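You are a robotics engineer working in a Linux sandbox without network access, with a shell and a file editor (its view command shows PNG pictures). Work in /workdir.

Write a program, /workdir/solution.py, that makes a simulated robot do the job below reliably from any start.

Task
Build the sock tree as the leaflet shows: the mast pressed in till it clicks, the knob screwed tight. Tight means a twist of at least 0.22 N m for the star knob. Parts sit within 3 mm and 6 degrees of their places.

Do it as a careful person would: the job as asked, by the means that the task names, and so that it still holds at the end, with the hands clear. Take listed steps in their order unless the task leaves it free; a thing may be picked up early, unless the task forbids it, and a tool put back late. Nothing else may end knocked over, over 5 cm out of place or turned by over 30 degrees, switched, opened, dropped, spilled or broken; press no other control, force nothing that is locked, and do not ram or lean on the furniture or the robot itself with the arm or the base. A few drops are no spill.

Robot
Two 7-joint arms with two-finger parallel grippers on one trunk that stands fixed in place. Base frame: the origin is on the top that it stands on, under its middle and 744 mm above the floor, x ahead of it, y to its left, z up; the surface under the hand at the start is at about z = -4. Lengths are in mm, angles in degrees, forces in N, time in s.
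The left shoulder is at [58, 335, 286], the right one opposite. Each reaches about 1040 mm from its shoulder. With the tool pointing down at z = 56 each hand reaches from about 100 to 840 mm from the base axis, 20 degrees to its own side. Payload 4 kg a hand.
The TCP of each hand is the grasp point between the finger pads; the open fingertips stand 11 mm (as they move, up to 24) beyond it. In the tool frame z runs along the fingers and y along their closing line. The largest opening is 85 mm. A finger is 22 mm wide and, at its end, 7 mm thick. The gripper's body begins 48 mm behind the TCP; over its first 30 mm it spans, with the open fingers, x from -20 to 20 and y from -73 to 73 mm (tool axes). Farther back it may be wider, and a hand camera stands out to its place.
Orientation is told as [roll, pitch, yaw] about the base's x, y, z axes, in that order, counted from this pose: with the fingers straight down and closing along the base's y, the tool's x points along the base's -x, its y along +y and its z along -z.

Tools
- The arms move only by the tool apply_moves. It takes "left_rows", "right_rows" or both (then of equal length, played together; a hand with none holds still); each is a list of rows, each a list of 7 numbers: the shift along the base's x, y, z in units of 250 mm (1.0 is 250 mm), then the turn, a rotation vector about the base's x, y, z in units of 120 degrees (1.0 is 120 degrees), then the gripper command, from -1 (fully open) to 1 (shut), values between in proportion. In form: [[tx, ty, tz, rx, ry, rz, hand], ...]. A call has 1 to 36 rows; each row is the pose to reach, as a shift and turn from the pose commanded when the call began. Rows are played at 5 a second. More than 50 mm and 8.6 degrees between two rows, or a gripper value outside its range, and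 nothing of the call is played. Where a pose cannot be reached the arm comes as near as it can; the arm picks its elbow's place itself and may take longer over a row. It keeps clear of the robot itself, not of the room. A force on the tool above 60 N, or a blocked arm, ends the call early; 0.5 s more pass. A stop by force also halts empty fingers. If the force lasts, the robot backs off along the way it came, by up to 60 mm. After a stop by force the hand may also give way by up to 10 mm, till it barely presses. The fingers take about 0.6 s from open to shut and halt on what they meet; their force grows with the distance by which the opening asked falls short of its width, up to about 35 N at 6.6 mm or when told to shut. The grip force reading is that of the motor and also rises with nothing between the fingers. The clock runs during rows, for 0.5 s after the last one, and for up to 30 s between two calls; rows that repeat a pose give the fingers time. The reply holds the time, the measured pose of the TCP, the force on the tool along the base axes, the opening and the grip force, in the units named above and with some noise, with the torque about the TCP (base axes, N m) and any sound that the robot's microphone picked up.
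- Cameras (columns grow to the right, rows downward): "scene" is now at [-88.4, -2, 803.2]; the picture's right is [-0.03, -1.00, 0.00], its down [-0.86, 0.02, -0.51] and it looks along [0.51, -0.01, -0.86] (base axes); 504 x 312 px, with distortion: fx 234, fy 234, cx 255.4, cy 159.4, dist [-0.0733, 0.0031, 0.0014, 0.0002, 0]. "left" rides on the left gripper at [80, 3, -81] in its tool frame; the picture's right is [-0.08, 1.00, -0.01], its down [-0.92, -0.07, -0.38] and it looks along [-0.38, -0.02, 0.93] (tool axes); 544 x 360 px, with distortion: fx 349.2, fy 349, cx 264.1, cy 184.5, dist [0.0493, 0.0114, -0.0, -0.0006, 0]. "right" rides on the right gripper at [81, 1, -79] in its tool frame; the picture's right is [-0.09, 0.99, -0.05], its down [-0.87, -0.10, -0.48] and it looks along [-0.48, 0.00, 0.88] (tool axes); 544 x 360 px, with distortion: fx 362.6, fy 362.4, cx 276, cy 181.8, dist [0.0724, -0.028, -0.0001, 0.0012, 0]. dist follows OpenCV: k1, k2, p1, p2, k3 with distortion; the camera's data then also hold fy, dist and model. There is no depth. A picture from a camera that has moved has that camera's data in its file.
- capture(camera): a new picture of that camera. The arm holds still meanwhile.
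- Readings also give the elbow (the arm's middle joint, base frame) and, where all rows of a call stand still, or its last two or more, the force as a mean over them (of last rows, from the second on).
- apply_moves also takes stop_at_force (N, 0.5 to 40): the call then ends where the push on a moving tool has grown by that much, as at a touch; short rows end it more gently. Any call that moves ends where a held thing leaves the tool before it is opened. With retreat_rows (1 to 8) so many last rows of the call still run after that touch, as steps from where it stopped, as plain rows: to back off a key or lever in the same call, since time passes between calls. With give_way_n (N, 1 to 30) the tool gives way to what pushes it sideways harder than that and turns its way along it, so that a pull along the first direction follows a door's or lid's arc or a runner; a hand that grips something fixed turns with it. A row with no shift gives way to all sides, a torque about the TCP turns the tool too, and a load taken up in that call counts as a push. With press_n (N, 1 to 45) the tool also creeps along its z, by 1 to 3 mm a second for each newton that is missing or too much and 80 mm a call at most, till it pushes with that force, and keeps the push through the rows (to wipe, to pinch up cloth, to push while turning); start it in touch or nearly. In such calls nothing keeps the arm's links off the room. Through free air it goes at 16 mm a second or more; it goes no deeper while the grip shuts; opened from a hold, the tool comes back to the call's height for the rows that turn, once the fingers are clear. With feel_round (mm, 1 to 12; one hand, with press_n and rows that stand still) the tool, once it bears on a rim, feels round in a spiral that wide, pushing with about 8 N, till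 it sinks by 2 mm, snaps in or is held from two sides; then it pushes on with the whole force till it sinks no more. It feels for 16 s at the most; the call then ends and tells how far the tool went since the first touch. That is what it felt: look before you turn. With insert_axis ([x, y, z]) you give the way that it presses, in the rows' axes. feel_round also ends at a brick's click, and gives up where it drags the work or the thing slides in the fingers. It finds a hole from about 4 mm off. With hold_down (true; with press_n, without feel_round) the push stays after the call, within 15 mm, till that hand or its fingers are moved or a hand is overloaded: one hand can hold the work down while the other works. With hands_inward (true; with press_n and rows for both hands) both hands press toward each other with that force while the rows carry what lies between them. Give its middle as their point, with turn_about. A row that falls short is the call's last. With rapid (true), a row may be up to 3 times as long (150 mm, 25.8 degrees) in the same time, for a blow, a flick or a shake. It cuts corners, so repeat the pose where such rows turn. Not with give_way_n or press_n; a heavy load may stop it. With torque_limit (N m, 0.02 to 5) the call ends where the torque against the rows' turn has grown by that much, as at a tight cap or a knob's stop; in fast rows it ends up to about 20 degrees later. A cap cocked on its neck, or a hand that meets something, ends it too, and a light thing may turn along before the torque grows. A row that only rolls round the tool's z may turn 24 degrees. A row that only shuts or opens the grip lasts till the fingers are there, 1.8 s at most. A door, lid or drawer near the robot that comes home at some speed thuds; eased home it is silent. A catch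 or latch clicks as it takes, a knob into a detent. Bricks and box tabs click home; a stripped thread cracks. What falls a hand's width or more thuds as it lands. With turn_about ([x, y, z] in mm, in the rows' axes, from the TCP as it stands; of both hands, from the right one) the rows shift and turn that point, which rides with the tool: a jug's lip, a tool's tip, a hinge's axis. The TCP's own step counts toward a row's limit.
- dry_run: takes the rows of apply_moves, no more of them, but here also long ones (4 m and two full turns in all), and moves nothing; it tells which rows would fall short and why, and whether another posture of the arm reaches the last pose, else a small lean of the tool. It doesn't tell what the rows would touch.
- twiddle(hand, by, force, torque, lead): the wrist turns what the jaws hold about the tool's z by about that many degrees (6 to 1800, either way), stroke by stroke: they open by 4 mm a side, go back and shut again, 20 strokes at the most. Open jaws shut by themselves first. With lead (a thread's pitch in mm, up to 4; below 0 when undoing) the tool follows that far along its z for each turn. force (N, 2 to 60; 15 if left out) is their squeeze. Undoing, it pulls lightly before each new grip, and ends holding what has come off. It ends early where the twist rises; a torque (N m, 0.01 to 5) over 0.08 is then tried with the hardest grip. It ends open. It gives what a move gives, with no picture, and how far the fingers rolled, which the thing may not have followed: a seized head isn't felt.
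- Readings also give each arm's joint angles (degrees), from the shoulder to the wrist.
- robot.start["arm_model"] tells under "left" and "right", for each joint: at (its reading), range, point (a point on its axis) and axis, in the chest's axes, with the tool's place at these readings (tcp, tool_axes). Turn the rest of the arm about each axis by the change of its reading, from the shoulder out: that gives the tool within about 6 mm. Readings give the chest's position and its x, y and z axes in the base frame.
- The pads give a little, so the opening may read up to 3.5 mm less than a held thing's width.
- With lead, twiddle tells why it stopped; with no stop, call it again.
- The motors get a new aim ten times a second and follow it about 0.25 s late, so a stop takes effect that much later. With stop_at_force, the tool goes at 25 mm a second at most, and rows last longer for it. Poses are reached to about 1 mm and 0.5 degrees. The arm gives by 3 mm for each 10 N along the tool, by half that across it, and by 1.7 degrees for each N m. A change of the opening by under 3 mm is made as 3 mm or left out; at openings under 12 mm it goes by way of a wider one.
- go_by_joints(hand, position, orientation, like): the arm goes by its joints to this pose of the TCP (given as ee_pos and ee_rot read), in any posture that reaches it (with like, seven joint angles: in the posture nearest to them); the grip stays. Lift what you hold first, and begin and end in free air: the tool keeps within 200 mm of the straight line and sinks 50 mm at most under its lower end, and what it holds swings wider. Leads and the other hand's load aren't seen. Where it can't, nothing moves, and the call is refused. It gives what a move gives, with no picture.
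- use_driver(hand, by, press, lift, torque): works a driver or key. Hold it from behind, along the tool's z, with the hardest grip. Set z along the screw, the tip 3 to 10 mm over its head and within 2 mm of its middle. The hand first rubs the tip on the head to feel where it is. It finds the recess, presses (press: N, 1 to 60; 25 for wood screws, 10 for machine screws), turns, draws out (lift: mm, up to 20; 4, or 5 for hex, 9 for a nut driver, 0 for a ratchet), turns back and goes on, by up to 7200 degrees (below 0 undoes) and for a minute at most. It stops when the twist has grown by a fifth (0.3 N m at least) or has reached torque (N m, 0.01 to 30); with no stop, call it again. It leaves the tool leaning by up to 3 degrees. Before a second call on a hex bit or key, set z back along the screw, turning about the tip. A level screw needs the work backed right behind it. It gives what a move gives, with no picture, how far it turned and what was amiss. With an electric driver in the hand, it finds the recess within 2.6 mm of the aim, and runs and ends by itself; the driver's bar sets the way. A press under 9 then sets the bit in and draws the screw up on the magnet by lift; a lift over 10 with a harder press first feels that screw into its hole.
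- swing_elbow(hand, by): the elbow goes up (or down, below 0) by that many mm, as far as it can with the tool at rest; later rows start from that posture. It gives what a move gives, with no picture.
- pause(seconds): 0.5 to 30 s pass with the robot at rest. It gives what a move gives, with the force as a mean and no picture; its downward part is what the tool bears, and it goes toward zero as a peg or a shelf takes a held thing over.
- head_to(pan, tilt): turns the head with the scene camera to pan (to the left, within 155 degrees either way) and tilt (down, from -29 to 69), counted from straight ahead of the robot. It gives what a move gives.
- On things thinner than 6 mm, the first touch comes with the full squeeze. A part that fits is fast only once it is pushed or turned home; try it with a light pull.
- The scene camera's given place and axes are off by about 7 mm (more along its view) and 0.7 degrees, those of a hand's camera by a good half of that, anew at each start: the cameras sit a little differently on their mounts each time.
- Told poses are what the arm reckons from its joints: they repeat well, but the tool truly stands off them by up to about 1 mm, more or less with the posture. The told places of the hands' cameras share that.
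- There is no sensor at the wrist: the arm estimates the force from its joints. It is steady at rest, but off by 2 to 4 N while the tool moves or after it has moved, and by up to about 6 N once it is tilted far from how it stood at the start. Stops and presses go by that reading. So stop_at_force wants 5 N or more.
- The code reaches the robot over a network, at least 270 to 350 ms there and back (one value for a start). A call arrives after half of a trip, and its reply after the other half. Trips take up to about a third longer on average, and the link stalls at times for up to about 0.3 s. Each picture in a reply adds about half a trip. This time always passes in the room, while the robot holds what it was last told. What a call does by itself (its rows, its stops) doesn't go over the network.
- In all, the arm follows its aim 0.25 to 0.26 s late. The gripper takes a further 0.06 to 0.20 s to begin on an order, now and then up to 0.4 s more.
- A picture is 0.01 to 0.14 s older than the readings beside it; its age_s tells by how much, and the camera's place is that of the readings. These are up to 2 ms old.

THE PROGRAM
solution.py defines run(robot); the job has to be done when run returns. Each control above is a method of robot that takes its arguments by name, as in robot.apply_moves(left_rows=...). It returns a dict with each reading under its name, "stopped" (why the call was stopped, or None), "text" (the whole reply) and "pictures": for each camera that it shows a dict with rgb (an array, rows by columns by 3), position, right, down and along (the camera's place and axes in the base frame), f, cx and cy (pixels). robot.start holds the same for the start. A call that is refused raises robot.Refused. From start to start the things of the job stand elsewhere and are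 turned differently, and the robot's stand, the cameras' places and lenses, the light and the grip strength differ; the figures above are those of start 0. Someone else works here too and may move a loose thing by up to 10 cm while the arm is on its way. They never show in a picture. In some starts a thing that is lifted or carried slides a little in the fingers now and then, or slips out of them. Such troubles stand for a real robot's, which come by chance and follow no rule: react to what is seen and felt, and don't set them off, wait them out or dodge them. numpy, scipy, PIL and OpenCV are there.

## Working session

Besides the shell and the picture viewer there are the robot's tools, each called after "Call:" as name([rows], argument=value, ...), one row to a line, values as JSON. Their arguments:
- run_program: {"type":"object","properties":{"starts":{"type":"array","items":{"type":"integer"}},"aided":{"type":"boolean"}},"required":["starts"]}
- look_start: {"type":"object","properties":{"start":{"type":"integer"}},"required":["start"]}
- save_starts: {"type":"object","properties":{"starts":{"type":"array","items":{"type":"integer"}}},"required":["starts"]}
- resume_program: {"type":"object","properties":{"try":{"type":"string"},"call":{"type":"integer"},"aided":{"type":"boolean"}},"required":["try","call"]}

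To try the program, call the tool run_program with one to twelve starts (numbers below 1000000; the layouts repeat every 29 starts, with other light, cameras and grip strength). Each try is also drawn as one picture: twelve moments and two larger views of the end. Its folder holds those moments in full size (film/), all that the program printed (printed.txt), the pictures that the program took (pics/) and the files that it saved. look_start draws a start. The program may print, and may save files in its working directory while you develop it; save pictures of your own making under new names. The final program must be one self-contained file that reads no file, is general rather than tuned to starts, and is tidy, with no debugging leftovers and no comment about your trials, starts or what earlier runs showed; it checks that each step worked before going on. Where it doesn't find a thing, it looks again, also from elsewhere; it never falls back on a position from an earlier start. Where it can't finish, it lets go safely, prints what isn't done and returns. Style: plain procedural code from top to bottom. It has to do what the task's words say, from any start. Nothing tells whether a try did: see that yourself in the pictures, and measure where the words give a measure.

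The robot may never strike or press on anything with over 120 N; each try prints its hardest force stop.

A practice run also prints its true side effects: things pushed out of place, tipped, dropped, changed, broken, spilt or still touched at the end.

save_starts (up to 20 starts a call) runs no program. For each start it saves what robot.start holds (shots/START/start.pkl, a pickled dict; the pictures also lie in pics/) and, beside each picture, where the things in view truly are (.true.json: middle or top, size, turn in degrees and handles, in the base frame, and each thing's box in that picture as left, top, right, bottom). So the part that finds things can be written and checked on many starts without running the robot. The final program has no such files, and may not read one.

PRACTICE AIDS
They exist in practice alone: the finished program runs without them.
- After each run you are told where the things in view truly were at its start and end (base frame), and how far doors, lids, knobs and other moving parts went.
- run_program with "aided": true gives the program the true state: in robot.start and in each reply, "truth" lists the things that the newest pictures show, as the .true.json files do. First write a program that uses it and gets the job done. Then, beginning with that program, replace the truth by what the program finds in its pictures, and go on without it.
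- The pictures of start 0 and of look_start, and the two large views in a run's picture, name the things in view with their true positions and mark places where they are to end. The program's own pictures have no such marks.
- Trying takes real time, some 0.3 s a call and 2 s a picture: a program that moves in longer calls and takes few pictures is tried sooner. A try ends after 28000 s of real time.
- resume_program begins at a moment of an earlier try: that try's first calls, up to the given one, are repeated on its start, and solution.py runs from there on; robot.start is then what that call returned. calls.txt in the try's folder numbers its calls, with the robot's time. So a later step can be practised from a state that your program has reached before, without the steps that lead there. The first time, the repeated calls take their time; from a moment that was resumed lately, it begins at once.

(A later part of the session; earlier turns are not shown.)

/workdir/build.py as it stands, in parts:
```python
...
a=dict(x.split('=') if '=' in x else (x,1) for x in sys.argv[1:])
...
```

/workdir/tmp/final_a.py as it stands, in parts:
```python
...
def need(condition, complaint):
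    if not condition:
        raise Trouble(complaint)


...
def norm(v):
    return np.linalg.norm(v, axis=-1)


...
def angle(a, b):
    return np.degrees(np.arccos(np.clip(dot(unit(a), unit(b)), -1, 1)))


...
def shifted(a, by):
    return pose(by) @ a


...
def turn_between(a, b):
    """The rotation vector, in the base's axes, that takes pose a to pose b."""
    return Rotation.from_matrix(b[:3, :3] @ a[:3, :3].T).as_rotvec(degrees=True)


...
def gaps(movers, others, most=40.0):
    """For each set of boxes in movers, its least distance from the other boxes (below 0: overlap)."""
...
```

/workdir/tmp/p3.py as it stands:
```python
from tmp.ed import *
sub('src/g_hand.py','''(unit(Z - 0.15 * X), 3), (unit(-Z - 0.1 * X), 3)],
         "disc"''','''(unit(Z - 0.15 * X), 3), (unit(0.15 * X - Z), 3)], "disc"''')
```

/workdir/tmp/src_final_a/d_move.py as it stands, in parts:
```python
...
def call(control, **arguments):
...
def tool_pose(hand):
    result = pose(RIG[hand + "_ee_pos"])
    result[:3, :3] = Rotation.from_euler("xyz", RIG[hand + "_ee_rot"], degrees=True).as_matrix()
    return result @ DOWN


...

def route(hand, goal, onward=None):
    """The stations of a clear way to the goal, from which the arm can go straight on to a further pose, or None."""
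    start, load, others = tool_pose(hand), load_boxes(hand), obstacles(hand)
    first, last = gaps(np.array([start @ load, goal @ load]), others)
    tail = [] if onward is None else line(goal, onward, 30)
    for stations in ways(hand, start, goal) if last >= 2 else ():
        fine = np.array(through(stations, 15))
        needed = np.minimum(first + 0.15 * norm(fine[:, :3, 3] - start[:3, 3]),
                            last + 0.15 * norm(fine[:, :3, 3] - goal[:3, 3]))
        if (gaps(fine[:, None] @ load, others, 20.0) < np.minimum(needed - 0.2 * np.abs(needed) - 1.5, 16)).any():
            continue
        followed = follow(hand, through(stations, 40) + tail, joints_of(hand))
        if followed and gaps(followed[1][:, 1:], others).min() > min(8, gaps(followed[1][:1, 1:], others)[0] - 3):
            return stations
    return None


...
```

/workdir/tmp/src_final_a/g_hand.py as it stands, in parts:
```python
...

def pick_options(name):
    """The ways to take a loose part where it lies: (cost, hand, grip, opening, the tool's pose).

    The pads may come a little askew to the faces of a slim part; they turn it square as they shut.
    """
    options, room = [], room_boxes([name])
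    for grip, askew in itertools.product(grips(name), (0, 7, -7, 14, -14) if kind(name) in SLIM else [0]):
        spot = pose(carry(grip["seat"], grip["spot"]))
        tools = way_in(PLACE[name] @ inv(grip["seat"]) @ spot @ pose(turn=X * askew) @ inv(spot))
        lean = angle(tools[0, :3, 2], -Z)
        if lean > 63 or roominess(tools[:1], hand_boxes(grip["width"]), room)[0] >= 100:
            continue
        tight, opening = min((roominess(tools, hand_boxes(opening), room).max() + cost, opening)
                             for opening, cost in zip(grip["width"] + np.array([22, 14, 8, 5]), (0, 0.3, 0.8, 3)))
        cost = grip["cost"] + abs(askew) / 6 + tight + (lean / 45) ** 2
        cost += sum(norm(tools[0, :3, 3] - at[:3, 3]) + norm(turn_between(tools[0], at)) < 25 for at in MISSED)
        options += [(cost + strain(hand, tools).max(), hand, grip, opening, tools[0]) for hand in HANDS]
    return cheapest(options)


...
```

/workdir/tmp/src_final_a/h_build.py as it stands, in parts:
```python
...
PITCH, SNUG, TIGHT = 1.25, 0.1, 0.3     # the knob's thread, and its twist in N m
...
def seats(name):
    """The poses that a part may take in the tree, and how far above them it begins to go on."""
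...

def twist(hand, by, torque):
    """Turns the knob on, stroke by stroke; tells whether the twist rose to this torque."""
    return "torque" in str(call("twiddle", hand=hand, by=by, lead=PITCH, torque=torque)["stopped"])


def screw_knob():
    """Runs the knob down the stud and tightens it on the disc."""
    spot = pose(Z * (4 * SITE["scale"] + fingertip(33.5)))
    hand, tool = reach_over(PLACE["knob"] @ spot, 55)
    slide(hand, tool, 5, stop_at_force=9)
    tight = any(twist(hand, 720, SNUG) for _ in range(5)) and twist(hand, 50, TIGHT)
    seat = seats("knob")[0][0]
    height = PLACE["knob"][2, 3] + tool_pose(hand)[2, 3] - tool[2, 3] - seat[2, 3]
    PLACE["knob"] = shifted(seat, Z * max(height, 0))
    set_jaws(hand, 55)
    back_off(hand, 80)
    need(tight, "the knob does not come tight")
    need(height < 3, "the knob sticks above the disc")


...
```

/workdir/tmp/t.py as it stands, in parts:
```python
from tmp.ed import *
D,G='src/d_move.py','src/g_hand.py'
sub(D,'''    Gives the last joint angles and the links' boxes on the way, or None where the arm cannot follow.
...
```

View /workdir/runs/031_start100/film.png

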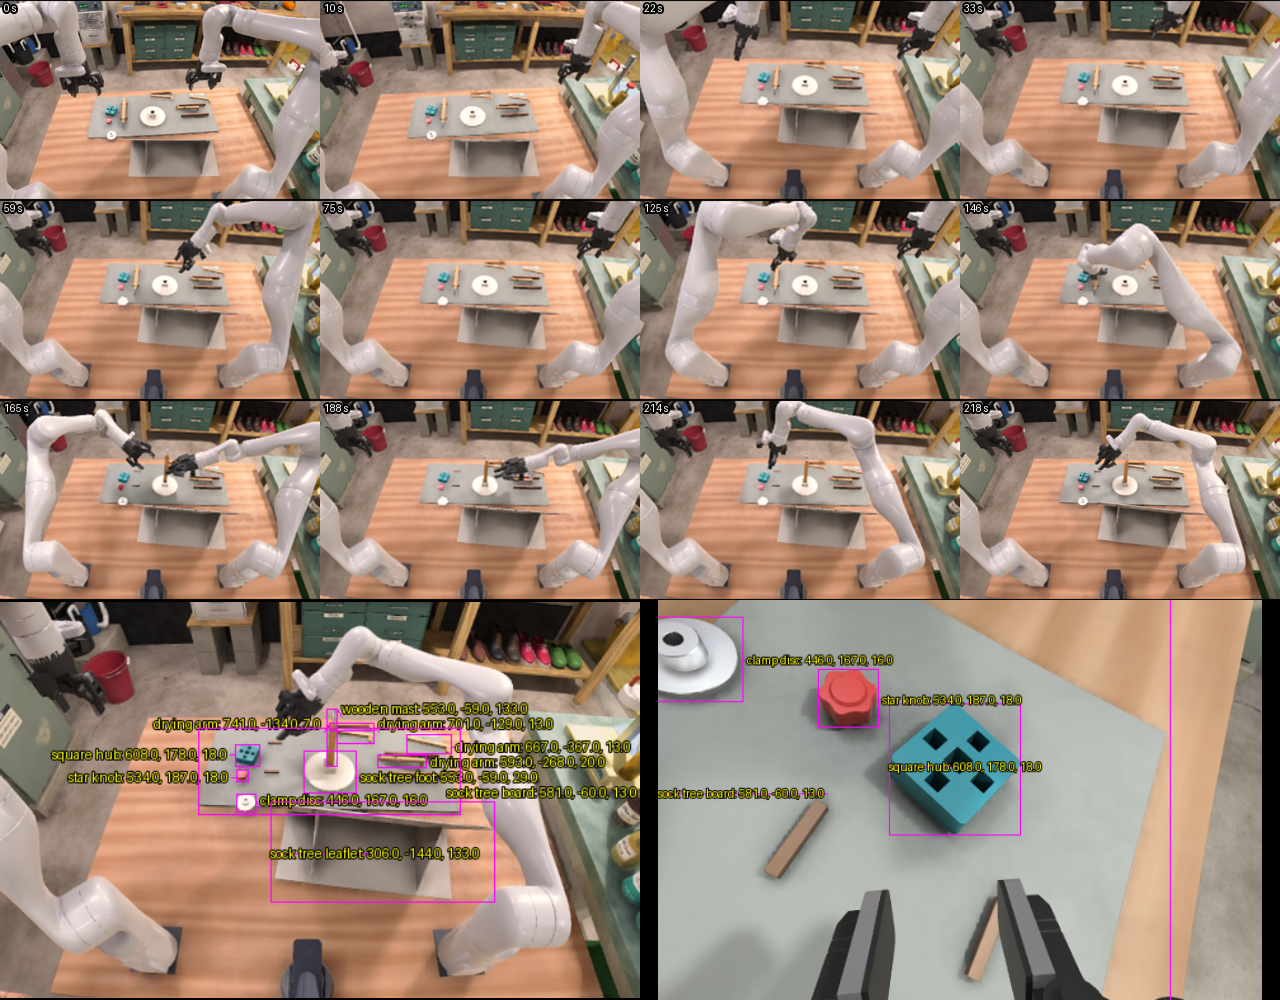

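```bash
cd /workdir && cat > tmp/p6.py <<'E'
from tmp.ed import *
sub('src/d_move.py','''        if followed and gaps(followed[1][:, 1:], others).min() > min(8, gaps(followed[1][:1, 1:], others)[0] - 3):
''','''        if followed and keeps_off(followed[1][:, 0], SITE["screens"]) and keeps_off(followed[1][:, 1], others):
''')
sub('src/d_move.py','''def route(hand, goal''','''def keeps_off(link, others):
    """Whether a link, given by its boxes along a way, keeps clear of the others or at least comes no nearer."""
    room = gaps(link[:, None], others)
    return room.min() > min(8, room[0] - 3)


def route(hand, goal''')
sub('src/g_hand.py','''        cost += sum(norm(tools[0, :3, 3] - at[:3, 3]) + norm(turn_between(tools[0], at)) < 25 for at in MISSED)
''','''        cost += sum(2 * alike(tools[0], at) for at in MISSED)
''')
sub('src/g_hand.py','''def pick_options(name):''','''def alike(a, b):
    """From 0 to 1, how nearly two tool poses put the fingers in the same places."""
    closing = min(angle(a[:3, 1], b[:3, 1]), angle(a[:3, 1], -b[:3, 1]))
    return max(0, 1 - (norm(a[:3, 3] - b[:3, 3]) + angle(a[:3, 2], b[:3, 2]) / 2 + closing) / 50)


def pick_options(name):''')
fn('src/h_build.py','twist','''
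def twist(hand, by, torque):
    """Turns the knob on, stroke by stroke, and notes how far down that takes it. Tells whether it met this torque."""
    reply = call("twiddle", hand=hand, by=by, lead=PITCH, torque=torque)
    PLACE["knob"] = shifted(PLACE["knob"], -Z * min(reply["fingers rolled"] / 360 * PITCH, knob_gap()))
    return "torque" in str(reply["stopped"])
''')
sub('src/h_build.py','def twist(hand','''def knob_gap():
    return PLACE["knob"][2, 3] - seats("knob")[0][0][2, 3]


def twist(hand''')
sub('src/h_build.py','''    seat = seats("knob")[0][0]
    height = PLACE["knob"][2, 3] + tool_pose(hand)[2, 3] - tool[2, 3] - seat[2, 3]
    PLACE["knob"] = shifted(seat, Z * max(height, 0))
''','')
sub('src/h_build.py','need(height < 3,','need(knob_gap() < 3,')
E
./py tmp/p6.py; ./build.py; grep -n "def screw_knob" -A12 src/h_build.py; grep -h "> twiddle" runs/0[23]*/log.txt | grep -vc "fingers rolled"; grep -h "> twiddle" runs/0[23]*/log.txt | sed "s/.*STOP: \([^{]*\).*/\1/" | sort | uniq -c
```

```text
2089 lines
242:def screw_knob():
243-    """Runs the knob down the stud and tightens it on the disc."""
244-    spot = pose(Z * (4 * SITE["scale"] + fingertip(33.5)))
245-    hand, tool = reach_over(PLACE["knob"] @ spot, 55)
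246-    slide(hand, tool, 5, stop_at_force=9)
247-    tight = any(twist(hand, 720, SNUG) for _ in range(5)) and twist(hand, 50, TIGHT)
248-    set_jaws(hand, 55)
249-    back_off(hand, 80)
250-    need(tight, "the knob does not come tight")
251-    need(knob_gap() < 3, "the knob sticks above the disc")
252-
253-
254-def build(sort):
0
     74 None 
     64 the twist at the wrist rose to the torque asked for 
```

Call:
run_program(starts=[101,104,112,113,114,115,116,117,118,119,120,121], aided=true)

```text
start 101: the program ran to its end; ended at 1002 s after 348 calls; force stops 0; side effects: none; picture: runs/032_start101/film.png
truly, at the start (base frame, mm): square hub middle [126.0, 70.0, 17.0], turned -31.0 degrees; drying arm middle [609.0, 103.0, 2.0], turned 162.0 degrees; drying arm middle [614.0, -174.0, 14.0], turned 134.0 degrees; drying arm middle [663.0, -43.0, 17.0], turned 42.0 degrees; drying arm middle [636.0, -300.0, 14.0], turned 39.0 degrees; clamp disc middle [180.0, 160.0, 17.0], turned -142.0 degrees; wooden mast middle [314.0, 122.0, 24.0], turned 46.0 degrees; star knob middle [296.0, 214.0, 19.0], turned -172.0 degrees; sock tree foot middle [426.0, -26.0, 31.0], turned 135.0 degrees; sock tree board middle [445.0, -6.0, 14.0], turned 135.0 degrees; sock tree leaflet middle [242.0, -212.0, 132.0], turned 135.0 degrees
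truly, at the end (base frame, mm): square hub middle [426.0, -26.0, 212.0], turned -135.0 degrees; drying arm middle [366.0, 36.0, 227.0], turned 134.0 degrees; drying arm middle [488.0, 35.0, 227.0], turned 45.0 degrees; drying arm middle [365.0, -87.0, 227.0], turned -135.0 degrees; drying arm middle [487.0, -87.0, 227.0], turned -45.0 degrees; clamp disc middle [427.0, -26.0, 246.0], turned -130.0 degrees; wooden mast middle [426.0, -26.0, 144.0], turned 45.0 degrees; star knob middle [426.0, -26.0, 267.0], turned -102.0 degrees; canning lid middle [708.0, -730.0, 207.0], turned -145.0 degrees; canning lid middle [807.0, -622.0, 207.0], turned 172.0 degrees; empty can middle [641.0, -783.0, 158.0], turned -125.0 degrees; new apple sauce jar middle [708.0, -730.0, 154.0], turned -145.0 degrees; new plum jam jar middle [807.0, -622.0, 154.0], turned 172.0 degrees; empty can middle [588.0, -836.0, 158.0], turned -165.0 degrees; sock tree leaflet middle [242.0, -212.0, 132.0], turned 135.0 degrees
The sock tree is built.
calls 348 views 132 cpu 177 t 1002.1

start 104: the program ran to its end; ended at 992 s after 361 calls; force stops 0; side effects: none; picture: runs/032_start104/film.png
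truly, at the start (base frame, mm): square hub middle [492.0, 350.0, 15.0], turned -8.0 degrees; drying arm middle [641.0, -206.0, 26.0], turned -176.0 degrees; drying arm middle [682.0, -272.0, 9.0], turned -167.0 degrees; drying arm middle [585.0, -123.0, 26.0], turned 160.0 degrees; drying arm middle [759.0, -40.0, 0.0], turned 101.0 degrees; clamp disc middle [534.0, 441.0, 11.0], turned -155.0 degrees; wooden mast middle [603.0, 242.0, 20.0], turned 172.0 degrees; star knob middle [635.0, 306.0, 14.0], turned 91.0 degrees; sock tree leaflet middle [291.0, 182.0, 126.0], turned 88.0 degrees; sock tree foot middle [559.0, 86.0, 25.0], turned 84.0 degrees; sock tree board middle [588.0, 83.0, 9.0], turned 84.0 degrees
truly, at the end (base frame, mm): square hub middle [559.0, 86.0, 198.0], turned 82.0 degrees; drying arm middle [477.0, 98.0, 213.0], turned 172.0 degrees; drying arm middle [548.0, 4.0, 213.0], turned -98.0 degrees; drying arm middle [571.0, 168.0, 213.0], turned 82.0 degrees; drying arm middle [641.0, 75.0, 213.0], turned -8.0 degrees; clamp disc middle [560.0, 86.0, 231.0], turned -161.0 degrees; wooden mast middle [559.0, 86.0, 133.0], turned -97.0 degrees; star knob middle [559.0, 86.0, 251.0], turned -9.0 degrees; jar sealer head middle [538.0, -702.0, 267.0], slid to 0.2 (shut 0.0, open 33.0); jar sealer pump middle [429.0, -719.0, 238.0], slid to -0.0 (shut 0.0, open 37.0); new plum jam jar middle [288.0, -647.0, 155.0], turned -141.0 degrees; jar sealer middle [496.0, -706.0, 214.0], turned 174.0 degrees; new apple sauce jar middle [192.0, -576.0, 155.0], turned 164.0 degrees; sock tree leaflet middle [291.0, 182.0, 126.0], turned 88.0 degrees
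truly, parts that move: jar sealer head slides from 0 (shut) to 33 (open) mm: 0.2 at the start, 0.2 to 0.2 on the way, 0.2 at the end; jar sealer pump slides from 0 (shut) to 37 (open) mm: -0 at the start, -0 to -0 on the way, -0 at the end
Trying again: the hub has been moved.
The sock tree is built.
calls 361 views 138 cpu 177 t 991.5

start 112: the program ran to its end; ended at 1130 s after 375 calls; force stops 0; side effects: none; picture: runs/032_start112/film.png
truly, at the start (base frame, mm): square hub middle [232.0, 181.0, 15.0], turned -18.0 degrees; drying arm middle [696.0, -264.0, 9.0], turned 47.0 degrees; drying arm middle [655.0, -213.0, 27.0], turned -140.0 degrees; drying arm middle [734.0, -114.0, 9.0], turned 124.0 degrees; drying arm middle [509.0, 50.0, 9.0], turned -26.0 degrees; clamp disc middle [252.0, 77.0, 12.0], turned 54.0 degrees; wooden mast middle [349.0, 101.0, 20.0], turned 46.0 degrees; star knob middle [299.0, 284.0, 14.0], turned 10.0 degrees; sock tree leaflet middle [310.0, -293.0, 127.0], turned 138.0 degrees; sock tree foot middle [448.0, -46.0, 27.0], turned 136.0 degrees; sock tree board middle [468.0, -25.0, 9.0], turned 136.0 degrees
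truly, at the end (base frame, mm): square hub middle [448.0, -46.0, 213.0], turned -44.0 degrees; drying arm middle [511.0, -108.0, 228.0], turned -44.0 degrees; drying arm middle [385.0, 17.0, 228.0], turned 135.0 degrees; drying arm middle [511.0, 17.0, 228.0], turned 46.0 degrees; drying arm middle [386.0, -109.0, 228.0], turned -135.0 degrees; clamp disc middle [447.0, -46.0, 248.0], turned 38.0 degrees; wooden mast middle [448.0, -46.0, 143.0], turned 46.0 degrees; star knob middle [448.0, -46.0, 269.0], turned 25.0 degrees; sock tree leaflet middle [310.0, -293.0, 127.0], turned 138.0 degrees; canning lid middle [737.0, -746.0, 200.0], turned -144.0 degrees; canning lid middle [807.0, -674.0, 200.0], turned -144.0 degrees; empty can middle [671.0, -800.0, 157.0], turned -124.0 degrees; new apple sauce jar middle [737.0, -746.0, 148.0], turned -144.0 degrees; new plum jam jar middle [807.0, -674.0, 148.0], turned -144.0 degrees; empty can middle [619.0, -854.0, 157.0], turned -164.0 degrees
Trying again: the mast has been moved.
The sock tree is built.
calls 375 views 142 cpu 192 t 1129.3

start 113: the program ran to its end; ended at 997 s after 357 calls; force stops 0; side effects: none; picture: runs/032_start113/film.png
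truly, at the start (base frame, mm): square hub middle [574.0, 300.0, 16.0], turned -78.0 degrees; drying arm middle [669.0, -312.0, 10.0], turned 180.0 degrees; drying arm middle [492.0, -251.0, 26.0], turned 165.0 degrees; drying arm middle [638.0, -157.0, 10.0], turned -77.0 degrees; drying arm middle [620.0, -201.0, 22.0], turned 9.0 degrees; clamp disc middle [644.0, 225.0, 13.0], turned -99.0 degrees; wooden mast middle [603.0, 154.0, 20.0], turned -11.0 degrees; star knob middle [627.0, 326.0, 15.0], turned -71.0 degrees; sock tree leaflet middle [294.0, 5.0, 128.0], turned 79.0 degrees; sock tree foot middle [552.0, 0.0, 26.0], turned 79.0 degrees; sock tree board middle [579.0, -6.0, 9.0], turned 79.0 degrees
truly, at the end (base frame, mm): square hub middle [552.0, -1.0, 203.0], turned -101.0 degrees; drying arm middle [635.0, -17.0, 218.0], turned -11.0 degrees; drying arm middle [536.0, -83.0, 218.0], turned -101.0 degrees; drying arm middle [470.0, 16.0, 218.0], turned 169.0 degrees; drying arm middle [569.0, 82.0, 218.0], turned 79.0 degrees; clamp disc middle [552.0, -1.0, 236.0], turned -112.0 degrees; wooden mast middle [552.0, -1.0, 137.0], turned 169.0 degrees; star knob middle [552.0, -1.0, 257.0], turned 166.0 degrees; jar sealer head middle [462.0, -783.0, 271.0], slid to 0.2 (shut 0.0, open 34.0); canning lid middle [235.0, -694.0, 210.0], turned 147.0 degrees; new plum jam jar middle [235.0, -694.0, 154.0], turned 147.0 degrees; jar sealer middle [419.0, -784.0, 218.0], turned 169.0 degrees; canning lid middle [95.0, -661.0, 210.0], turned 115.0 degrees
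truly, parts that move: jar sealer head slides from 0 (shut) to 34 (open) mm: 0.2 at the start, 0.2 to 0.2 on the way, 0.2 at the end
The sock tree is built.
calls 357 views 134 cpu 174 t 996.9

start 114: the program ran to its end; ended at 1097 s after 371 calls; force stops 0; side effects: none; picture: runs/032_start114/film.png
truly, at the start (base frame, mm): square hub middle [363.0, 265.0, 14.0], turned -22.0 degrees; drying arm middle [690.0, -431.0, -1.0], turned 53.0 degrees; drying arm middle [682.0, -197.0, 26.0], turned -174.0 degrees; drying arm middle [732.0, -28.0, 8.0], turned 149.0 degrees; drying arm middle [644.0, -73.0, 8.0], turned 49.0 degrees; clamp disc middle [284.0, 167.0, 11.0], turned 117.0 degrees; wooden mast middle [440.0, 124.0, 20.0], turned -151.0 degrees; star knob middle [425.0, 304.0, 13.0], turned -130.0 degrees; sock tree leaflet middle [263.0, -179.0, 125.0], turned 115.0 degrees; sock tree foot middle [505.0, -25.0, 25.0], turned 124.0 degrees; sock tree board middle [530.0, -9.0, 8.0], turned 124.0 degrees
truly, at the end (base frame, mm): square hub middle [505.0, -25.0, 209.0], turned -57.0 degrees; drying arm middle [578.0, 23.0, 224.0], turned 33.0 degrees; drying arm middle [553.0, -99.0, 224.0], turned -57.0 degrees; drying arm middle [456.0, 48.0, 224.0], turned 123.0 degrees; drying arm middle [431.0, -73.0, 224.0], turned -147.0 degrees; clamp disc middle [505.0, -25.0, 244.0], turned 115.0 degrees; wooden mast middle [505.0, -25.0, 140.0], turned 33.0 degrees; star knob middle [505.0, -25.0, 265.0], turned -37.0 degrees; new plum jam jar middle [698.0, -708.0, 147.0], turned 175.0 degrees; canning lid middle [632.0, -804.0, 200.0], turned -145.0 degrees; empty can middle [564.0, -809.0, 152.0], turned -136.0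 degrees; new apple sauce jar middle [632.0, -804.0, 147.0], turned -145.0 degrees; empty can middle [501.0, -850.0, 152.0], turned -176.0 degrees; sock tree leaflet middle [263.0, -179.0, 125.0], turned 115.0 degrees
truly, parts that move: jar sealer head slides from 0 (shut) to 36 (open) mm: 0.2 at the start, 0.2 to 0.2 on the way, 0.2 at the end
Trying again: the arm did not come between the fingers.
The sock tree is built.
calls 371 views 139 cpu 179 t 1096.6

start 115: the program ran to its end; ended at 1032 s after 369 calls; force stops 0; side effects: none; picture: runs/032_start115/film.png
truly, at the start (base frame, mm): square hub middle [209.0, 122.0, 10.0], turned -157.0 degrees; drying arm middle [741.0, -293.0, -4.0], turned -159.0 degrees; drying arm middle [752.0, -82.0, -2.0], turned -136.0 degrees; drying arm middle [558.0, 67.0, 4.0], turned -83.0 degrees; drying arm middle [474.0, -139.0, 4.0], turned 22.0 degrees; clamp disc middle [319.0, 154.0, 7.0], turned 35.0 degrees; wooden mast middle [366.0, 114.0, 16.0], turned -146.0 degrees; star knob middle [358.0, 298.0, 9.0], turned 16.0 degrees; sock tree foot middle [440.0, -31.0, 20.0], turned 127.0 degrees; sock tree board middle [463.0, -13.0, 5.0], turned 127.0 degrees; sock tree leaflet middle [232.0, -188.0, 123.0], turned 127.0 degrees
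truly, at the end (base frame, mm): square hub middle [440.0, -30.0, 186.0], turned -143.0 degrees; drying arm middle [488.0, -94.0, 200.0], turned -53.0 degrees; drying arm middle [504.0, 17.0, 200.0], turned 37.0 degrees; drying arm middle [393.0, 33.0, 200.0], turned 127.0 degrees; drying arm middle [377.0, -78.0, 200.0], turned -143.0 degrees; clamp disc middle [441.0, -31.0, 218.0], turned 37.0 degrees; wooden mast middle [440.0, -31.0, 124.0], turned 37.0 degrees; star knob middle [440.0, -31.0, 237.0], turned 10.0 degrees; canning lid middle [698.0, -707.0, 206.0], turned -153.0 degrees; canning lid middle [618.0, -767.0, 206.0], turned -153.0 degrees; new plum jam jar middle [698.0, -707.0, 149.0], turned -153.0 degrees; new apple sauce jar middle [618.0, -767.0, 149.0], turned -153.0 degrees; empty can middle [544.0, -810.0, 154.0], turned -133.0 degrees; empty can middle [484.0, -855.0, 154.0], turned -173.0 degrees
The sock tree is built.
calls 369 views 136 cpu 167 t 1031.9

start 116: the program ran to its end; ended at 1053 s after 351 calls; force stops 0; side effects: none; picture: runs/032_start116/film.png
truly, at the start (base frame, mm): square hub middle [191.0, 72.0, 17.0], turned 134.0 degrees; drying arm middle [778.0, -155.0, 14.0], turned -8.0 degrees; drying arm middle [672.0, -101.0, 29.0], turned -119.0 degrees; drying arm middle [586.0, -52.0, 11.0], turned 58.0 degrees; drying arm middle [612.0, -83.0, 29.0], turned 50.0 degrees; clamp disc middle [109.0, 105.0, 14.0], turned -104.0 degrees; wooden mast middle [324.0, 105.0, 23.0], turned -126.0 degrees; star knob middle [256.0, 240.0, 16.0], turned -41.0 degrees; sock tree leaflet middle [249.0, -208.0, 129.0], turned 140.0 degrees; sock tree foot middle [445.0, -7.0, 27.0], turned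 147.0 degrees; sock tree board middle [460.0, 17.0, 11.0], turned 147.0 degrees
truly, at the end (base frame, mm): square hub middle [445.0, -7.0, 200.0], turned 56.0 degrees; drying arm middle [492.0, 62.0, 215.0], turned 56.0 degrees; drying arm middle [399.0, -75.0, 215.0], turned -124.0 degrees; drying arm middle [377.0, 40.0, 215.0], turned 146.0 degrees; drying arm middle [514.0, -53.0, 215.0], turned -34.0 degrees; clamp disc middle [445.0, -7.0, 233.0], turned -108.0 degrees; wooden mast middle [445.0, -7.0, 135.0], turned 56.0 degrees; star knob middle [445.0, -7.0, 253.0], turned -20.0 degrees; sock tree leaflet middle [249.0, -208.0, 129.0], turned 140.0 degrees; empty can middle [805.0, -707.0, 154.0], turned -113.0 degrees; empty can middle [763.0, -769.0, 154.0], turned -153.0 degrees
Trying again: the arm did not go in.
The sock tree is built.
calls 351 views 138 cpu 217 t 1052.6

start 117: the program ran to its end; ended at 1027 s after 365 calls; force stops 0; side effects: none; picture: runs/032_start117/film.png
truly, at the start (base frame, mm): square hub middle [394.0, 295.0, 14.0], turned -139.0 degrees; drying arm middle [404.0, -355.0, 25.0], turned -161.0 degrees; drying arm middle [438.0, -238.0, 8.0], turned -89.0 degrees; drying arm middle [534.0, -424.0, 1.0], turned -179.0 degrees; drying arm middle [524.0, -302.0, 8.0], turned 71.0 degrees; clamp disc middle [351.0, 193.0, 11.0], turned -70.0 degrees; wooden mast middle [455.0, 129.0, 19.0], turned 173.0 degrees; star knob middle [305.0, 313.0, 5.0], turned 68.0 degrees; sock tree board middle [440.0, -37.0, 8.0], turned 84.0 degrees; sock tree foot middle [411.0, -34.0, 24.0], turned 84.0 degrees; sock tree leaflet middle [166.0, 23.0, 126.0], turned 83.0 degrees
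truly, at the end (base frame, mm): square hub middle [411.0, -33.0, 191.0], turned -96.0 degrees; drying arm middle [420.0, 46.0, 204.0], turned 84.0 degrees; drying arm middle [491.0, -41.0, 204.0], turned -6.0 degrees; drying arm middle [404.0, -113.0, 204.0], turned -96.0 degrees; drying arm middle [332.0, -25.0, 204.0], turned 174.0 degrees; clamp disc middle [411.0, -34.0, 222.0], turned -77.0 degrees; wooden mast middle [411.0, -34.0, 128.0], turned -95.0 degrees; star knob middle [411.0, -34.0, 241.0], turned 90.0 degrees; jar sealer head middle [379.0, -802.0, 291.0], slid to 0.3 (shut 0.0, open 38.0); jar sealer middle [330.0, -803.0, 231.0], turned 170.0 degrees
truly, parts that move: jar sealer head slides from 0 (shut) to 38 (open) mm: 0.3 at the start, 0.3 to 0.3 on the way, 0.3 at the end; jar sealer pump slides from 0 (shut) to 42 (open) mm: -0 at the start, -0 to -0 on the way, -0 at the end
The sock tree is built.
calls 365 views 134 cpu 188 t 1027.2

start 118: the program ran to its end; ended at 1036 s after 362 calls; force stops 0; side effects: none; picture: runs/032_start118/film.png
truly, at the start (base frame, mm): square hub middle [62.0, 76.0, 13.0], turned -128.0 degrees; drying arm middle [671.0, -390.0, -1.0], turned 121.0 degrees; drying arm middle [593.0, 15.0, 7.0], turned -148.0 degrees; drying arm middle [640.0, -82.0, 24.0], turned -111.0 degrees; drying arm middle [541.0, -89.0, 25.0], turned -133.0 degrees; clamp disc middle [177.0, 241.0, 10.0], turned 88.0 degrees; wooden mast middle [254.0, 85.0, 17.0], turned 57.0 degrees; star knob middle [240.0, 158.0, 12.0], turned 83.0 degrees; sock tree foot middle [376.0, -27.0, 22.0], turned 147.0 degrees; sock tree leaflet middle [221.0, -222.0, 126.0], turned 148.0 degrees; sock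 tree board middle [391.0, -4.0, 8.0], turned 147.0 degrees
truly, at the end (base frame, mm): square hub middle [376.0, -27.0, 185.0], turned 145.0 degrees; drying arm middle [421.0, 36.0, 199.0], turned 55.0 degrees; drying arm middle [313.0, 18.0, 199.0], turned 145.0 degrees; drying arm middle [439.0, -72.0, 199.0], turned -35.0 degrees; drying arm middle [331.0, -91.0, 199.0], turned -125.0 degrees; clamp disc middle [376.0, -28.0, 216.0], turned 79.0 degrees; wooden mast middle [376.0, -27.0, 124.0], turned 57.0 degrees; star knob middle [376.0, -27.0, 235.0], turned 117.0 degrees; canning lid middle [814.0, -635.0, 207.0], turned -160.0 degrees; empty can middle [741.0, -725.0, 159.0], turned -113.0 degrees; new apple sauce jar middle [814.0, -635.0, 151.0], turned -160.0 degrees; empty can middle [700.0, -788.0, 159.0], turned -153.0 degrees; canning lid middle [880.0, -532.0, 207.0], turned -148.0 degrees; sock tree leaflet middle [221.0, -222.0, 126.0], turned 148.0 degrees
truly, parts that move: jar sealer pump slides from 0 (shut) to 40 (open) mm: -0 at the start, -0 to -0 on the way, -0 at the end
The sock tree is built.
calls 362 views 134 cpu 176 t 1035.3

start 119: the program ran to its end; ended at 1030 s after 378 calls; force stops 0; side effects: none; picture: runs/032_start119/film.png
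truly, at the start (base frame, mm): square hub middle [373.0, 193.0, 12.0], turned -103.0 degrees; drying arm middle [434.0, -435.0, 6.0], turned -155.0 degrees; drying arm middle [528.0, -394.0, 6.0], turned 106.0 degrees; drying arm middle [426.0, -260.0, 13.0], turned 87.0 degrees; drying arm middle [524.0, -267.0, 6.0], turned 136.0 degrees; clamp disc middle [458.0, 178.0, 9.0], turned -37.0 degrees; wooden mast middle [477.0, 82.0, 17.0], turned 73.0 degrees; star knob middle [610.0, 185.0, 11.0], turned -171.0 degrees; sock tree foot middle [418.0, -84.0, 22.0], turned 78.0 degrees; sock tree board middle [445.0, -90.0, 6.0], turned 78.0 degrees; sock tree leaflet middle [166.0, -26.0, 124.0], turned 81.0 degrees
truly, at the end (base frame, mm): square hub middle [419.0, -84.0, 195.0], turned -102.0 degrees; drying arm middle [436.0, -3.0, 210.0], turned 78.0 degrees; drying arm middle [500.0, -101.0, 210.0], turned -12.0 degrees; drying arm middle [338.0, -66.0, 210.0], turned 168.0 degrees; drying arm middle [401.0, -165.0, 210.0], turned -102.0 degrees; clamp disc middle [419.0, -84.0, 228.0], turned -24.0 degrees; wooden mast middle [418.0, -84.0, 130.0], turned -12.0 degrees; star knob middle [418.0, -84.0, 248.0], turned 31.0 degrees
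truly, parts that move: jar sealer head slides from 0 (shut) to 34 (open) mm: 0.2 at the start, 0.2 to 0.2 on the way, 0.2 at the end
The sock tree is built.
calls 378 views 138 cpu 180 t 1029.4

start 120: the program ran to its end; ended at 1186 s after 404 calls; force stops 0; side effects: none; picture: runs/032_start120/film.png
truly, at the start (base frame, mm): square hub middle [346.0, 267.0, 19.0], turned -30.0 degrees; drying arm middle [745.0, -307.0, 10.0], turned 80.0 degrees; drying arm middle [668.0, -330.0, 17.0], turned -74.0 degrees; drying arm middle [598.0, -20.0, 13.0], turned 153.0 degrees; drying arm middle [750.0, -82.0, 4.0], turned -161.0 degrees; clamp disc middle [243.0, 136.0, 16.0], turned -42.0 degrees; wooden mast middle [359.0, 107.0, 25.0], turned -146.0 degrees; star knob middle [154.0, 184.0, 18.0], turned 173.0 degrees; sock tree leaflet middle [239.0, -204.0, 131.0], turned 129.0 degrees; sock tree foot middle [441.0, -41.0, 31.0], turned 129.0 degrees; sock tree board middle [465.0, -22.0, 13.0], turned 129.0 degrees
truly, at the end (base frame, mm): square hub middle [442.0, -41.0, 219.0], turned -51.0 degrees; drying arm middle [498.0, -111.0, 235.0], turned -51.0 degrees; drying arm middle [512.0, 16.0, 235.0], turned 39.0 degrees; drying arm middle [372.0, -97.0, 235.0], turned -141.0 degrees; drying arm middle [385.0, 29.0, 235.0], turned 129.0 degrees; clamp disc middle [441.0, -41.0, 255.0], turned -43.0 degrees; wooden mast middle [442.0, -41.0, 148.0], turned 39.0 degrees; star knob middle [442.0, -41.0, 276.0], turned -97.0 degrees; canning lid middle [644.0, -770.0, 212.0], turned -151.0 degrees; new apple sauce jar middle [644.0, -770.0, 156.0], turned -151.0 degrees; empty can middle [572.0, -816.0, 162.0], turned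 -131.0 degrees; new plum jam jar middle [753.0, -701.0, 156.0], turned -139.0 degrees; empty can middle [514.0, -863.0, 162.0], turned -171.0 degrees; sock tree leaflet middle [239.0, -204.0, 131.0], turned 129.0 degrees
truly, parts that move: jar sealer head slides from 0 (shut) to 34 (open) mm: 0.2 at the start, 0.2 to 0.2 on the way, 0.2 at the end; jar sealer pump slides from 0 (shut) to 38 (open) mm: -0 at the start, -0 to -0 on the way, -0 at the end
Trying again: the arm did not come between the fingers.
Trying again: the arm slipped out.
The sock tree is built.
calls 404 views 144 cpu 207 t 1186.2

start 121: the program ran to its end; ended at 1193 s after 400 calls; force stops 0; side effects: none; picture: runs/032_start121/film.png
truly, at the start (base frame, mm): square hub middle [314.0, 222.0, 14.0], turned 171.0 degrees; drying arm middle [606.0, 9.0, 9.0], turned 106.0 degrees; drying arm middle [447.0, -265.0, 26.0], turned 128.0 degrees; drying arm middle [494.0, -178.0, 26.0], turned -17.0 degrees; drying arm middle [644.0, -60.0, 3.0], turned 98.0 degrees; clamp disc middle [402.0, 291.0, 11.0], turned -122.0 degrees; wooden mast middle [460.0, 171.0, 19.0], turned 4.0 degrees; star knob middle [538.0, 324.0, 13.0], turned 12.0 degrees; sock tree foot middle [448.0, -8.0, 24.0], turned 93.0 degrees; sock tree leaflet middle [184.0, 6.0, 127.0], turned 94.0 degrees; sock tree board middle [476.0, -7.0, 9.0], turned 93.0 degrees
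truly, at the end (base frame, mm): square hub middle [447.0, -12.0, 189.0], turned -175.0 degrees; drying arm middle [441.0, 67.0, 203.0], turned 95.0 degrees; drying arm middle [453.0, -90.0, 203.0], turned -85.0 degrees; drying arm middle [369.0, -18.0, 203.0], turned -175.0 degrees; drying arm middle [526.0, -5.0, 203.0], turned 5.0 degrees; clamp disc middle [447.0, -12.0, 220.0], turned -122.0 degrees; wooden mast middle [447.0, -11.0, 127.0], turned -87.0 degrees; star knob middle [447.0, -11.0, 239.0], turned -171.0 degrees; canning lid middle [287.0, -714.0, 208.0], turned 173.0 degrees; jar sealer head middle [549.0, -790.0, 268.0], slid to 0.2 (shut 0.0, open 33.0); new plum jam jar middle [287.0, -714.0, 152.0], turned 173.0 degrees; jar sealer pump middle [444.0, -824.0, 239.0], slid to -0.0 (shut 0.0, open 37.0); jar sealer middle [508.0, -801.0, 215.0], turned -177.0 degrees; canning lid middle [187.0, -720.0, 208.0], turned 173.0 degrees; new apple sauce jar middle [187.0, -720.0, 152.0], turned 173.0 degrees
truly, parts that move: jar sealer head slides from 0 (shut) to 33 (open) mm: 0.2 at the start, 0.2 to 0.2 on the way, 0.2 at the end; jar sealer pump slides from 0 (shut) to 37 (open) mm: -0 at the start, -0 to -0 on the way, -0 at the end
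Trying again: the other hand cannot see the arm.
Trying again: the other hand cannot see the arm.
The sock tree is built.
calls 400 views 141 cpu 247 t 1192.7
```

```bash
cd /workdir && ls && cat st.sh lg.sh && ./st.sh 032 | head -120
```

```text
build.py
collect.py
data
dev_tail.py
dv.py
ex1.py
ex2.py
ex3.py
ex4.py
kit0.py
lg.sh
lib0.py
pics
py
runs
shots
show.py
solution.py
src
st.sh
start0
tile.py
tmp
#!/bin/bash
# st.sh runprefix : digest of each run
for d in /workdir/runs/$1_*; do echo "== $(basename $d) $(tail -2 $d/printed.txt | tr '\n' ' ') travelfail $(grep -c 'TRAVEL FAILED' $d/log.txt) handover $(grep -c ' hand_over(' $d/log.txt) putdown $(grep -c ' put_down(' $d/log.txt) feel $(grep -c "'feel_round" $d/log.txt)"
grep "TROUBLE\|REFUSED\|Error" $d/log.txt | grep -v swing_elbow | cut -c1-170 | uniq -f2 | head -${2:-8}; grep -o "'heard': '[^']*'" $d/log.txt | tr '\n' ' '; grep -o "\['fingers rolled.*" $d/log.txt | sed "s/\['fingers rolled: //; s/', 'strokes: [0-9]*'//; s/, 'stopped: the twist at the wrist rose to the torque asked for'/T/" | tr '\n' ' '; echo; done
#!/bin/bash
# lg.sh run from-pattern [width]
sed -n "/$2/,\$p" /workdir/runs/$1/log.txt | grep -v "CHECKP\|swing_elbow\| look(\|update_places\|^  File\|^    " | sed 's/; the commanded pose[^{(]*/ /; s/stopped in row/row/; s/the force on the tool changed by as much as was asked/touch/; s/np.float64//g' | cut -c1-${3:-230}
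== 032_start101 The sock tree is built. calls 348 views 132 cpu 177 t 1002.1  travelfail 1 handover 2 putdown 0 feel 0
'heard': 'snap' 720.0] 720.0] 143.0T] 11.0T] 
== 032_start104 The sock tree is built. calls 361 views 138 cpu 177 t 991.5  travelfail 0 handover 2 putdown 0 feel 0
[92 t232]  TROUBLE the hub has been moved
'heard': 'snap' 720.0] 720.0] 153.0T] 17.0T] 
== 032_start112 The sock tree is built. calls 375 views 142 cpu 192 t 1129.3  travelfail 5 handover 3 putdown 0 feel 0
[51 t152]  TROUBLE the mast has been moved
'heard': 'snap' 720.0] 720.0] 556.0T] 11.0T] 
== 032_start113 The sock tree is built. calls 357 views 134 cpu 174 t 996.9  travelfail 1 handover 3 putdown 0 feel 0
'heard': 'snap' 720.0] 720.0] 361.0T] 17.0T] 
== 032_start114 The sock tree is built. calls 371 views 139 cpu 179 t 1096.6  travelfail 8 handover 3 putdown 0 feel 0
[246 t594]  TROUBLE the arm did not come between the fingers
'heard': 'snap' 720.0] 720.0] 667.0T] 11.0T] 
== 032_start115 The sock tree is built. calls 369 views 136 cpu 167 t 1031.9  travelfail 1 handover 4 putdown 0 feel 0
'heard': 'snap' 720.0] 720.0] 720.0] 88.0T] 17.0T] 
== 032_start116 The sock tree is built. calls 351 views 138 cpu 217 t 1052.6  travelfail 34 handover 1 putdown 0 feel 0
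[187 t467]   TROUBLE the arm did not go in
'heard': 'snap' 720.0] 720.0] 720.0] 97.0T] 11.0T] 
== 032_start117 The sock tree is built. calls 365 views 134 cpu 188 t 1027.2  travelfail 6 handover 3 putdown 0 feel 0
'heard': 'snap' 720.0] 720.0] 412.0T] 27.0T] 
== 032_start118 The sock tree is built. calls 362 views 134 cpu 176 t 1035.3  travelfail 3 handover 3 putdown 0 feel 0
'heard': 'snap' 720.0] 720.0] 351.0T] 11.0T] 
== 032_start119 The sock tree is built. calls 378 views 138 cpu 180 t 1029.4  travelfail 4 handover 4 putdown 1 feel 0
'heard': 'snap' 720.0] 720.0] 187.0T] 11.0T] 
== 032_start120 The sock tree is built. calls 404 views 144 cpu 207 t 1186.2  travelfail 9 handover 4 putdown 0 feel 0
[174 t433]  TROUBLE the arm did not come between the fingers
[231 t558]  TROUBLE the arm slipped out
'heard': 'snap' 'heard': 'thud' 720.0] 720.0] 640.0] 12.0T] 2.0T] 
== 032_start121 The sock tree is built. calls 400 views 141 cpu 247 t 1192.7  travelfail 94 handover 2 putdown 1 feel 1
[264 t626]   TROUBLE the other hand cannot see the arm
'heard': 'snap' 720.0] 720.0] 611.0T] 11.0T] 
```

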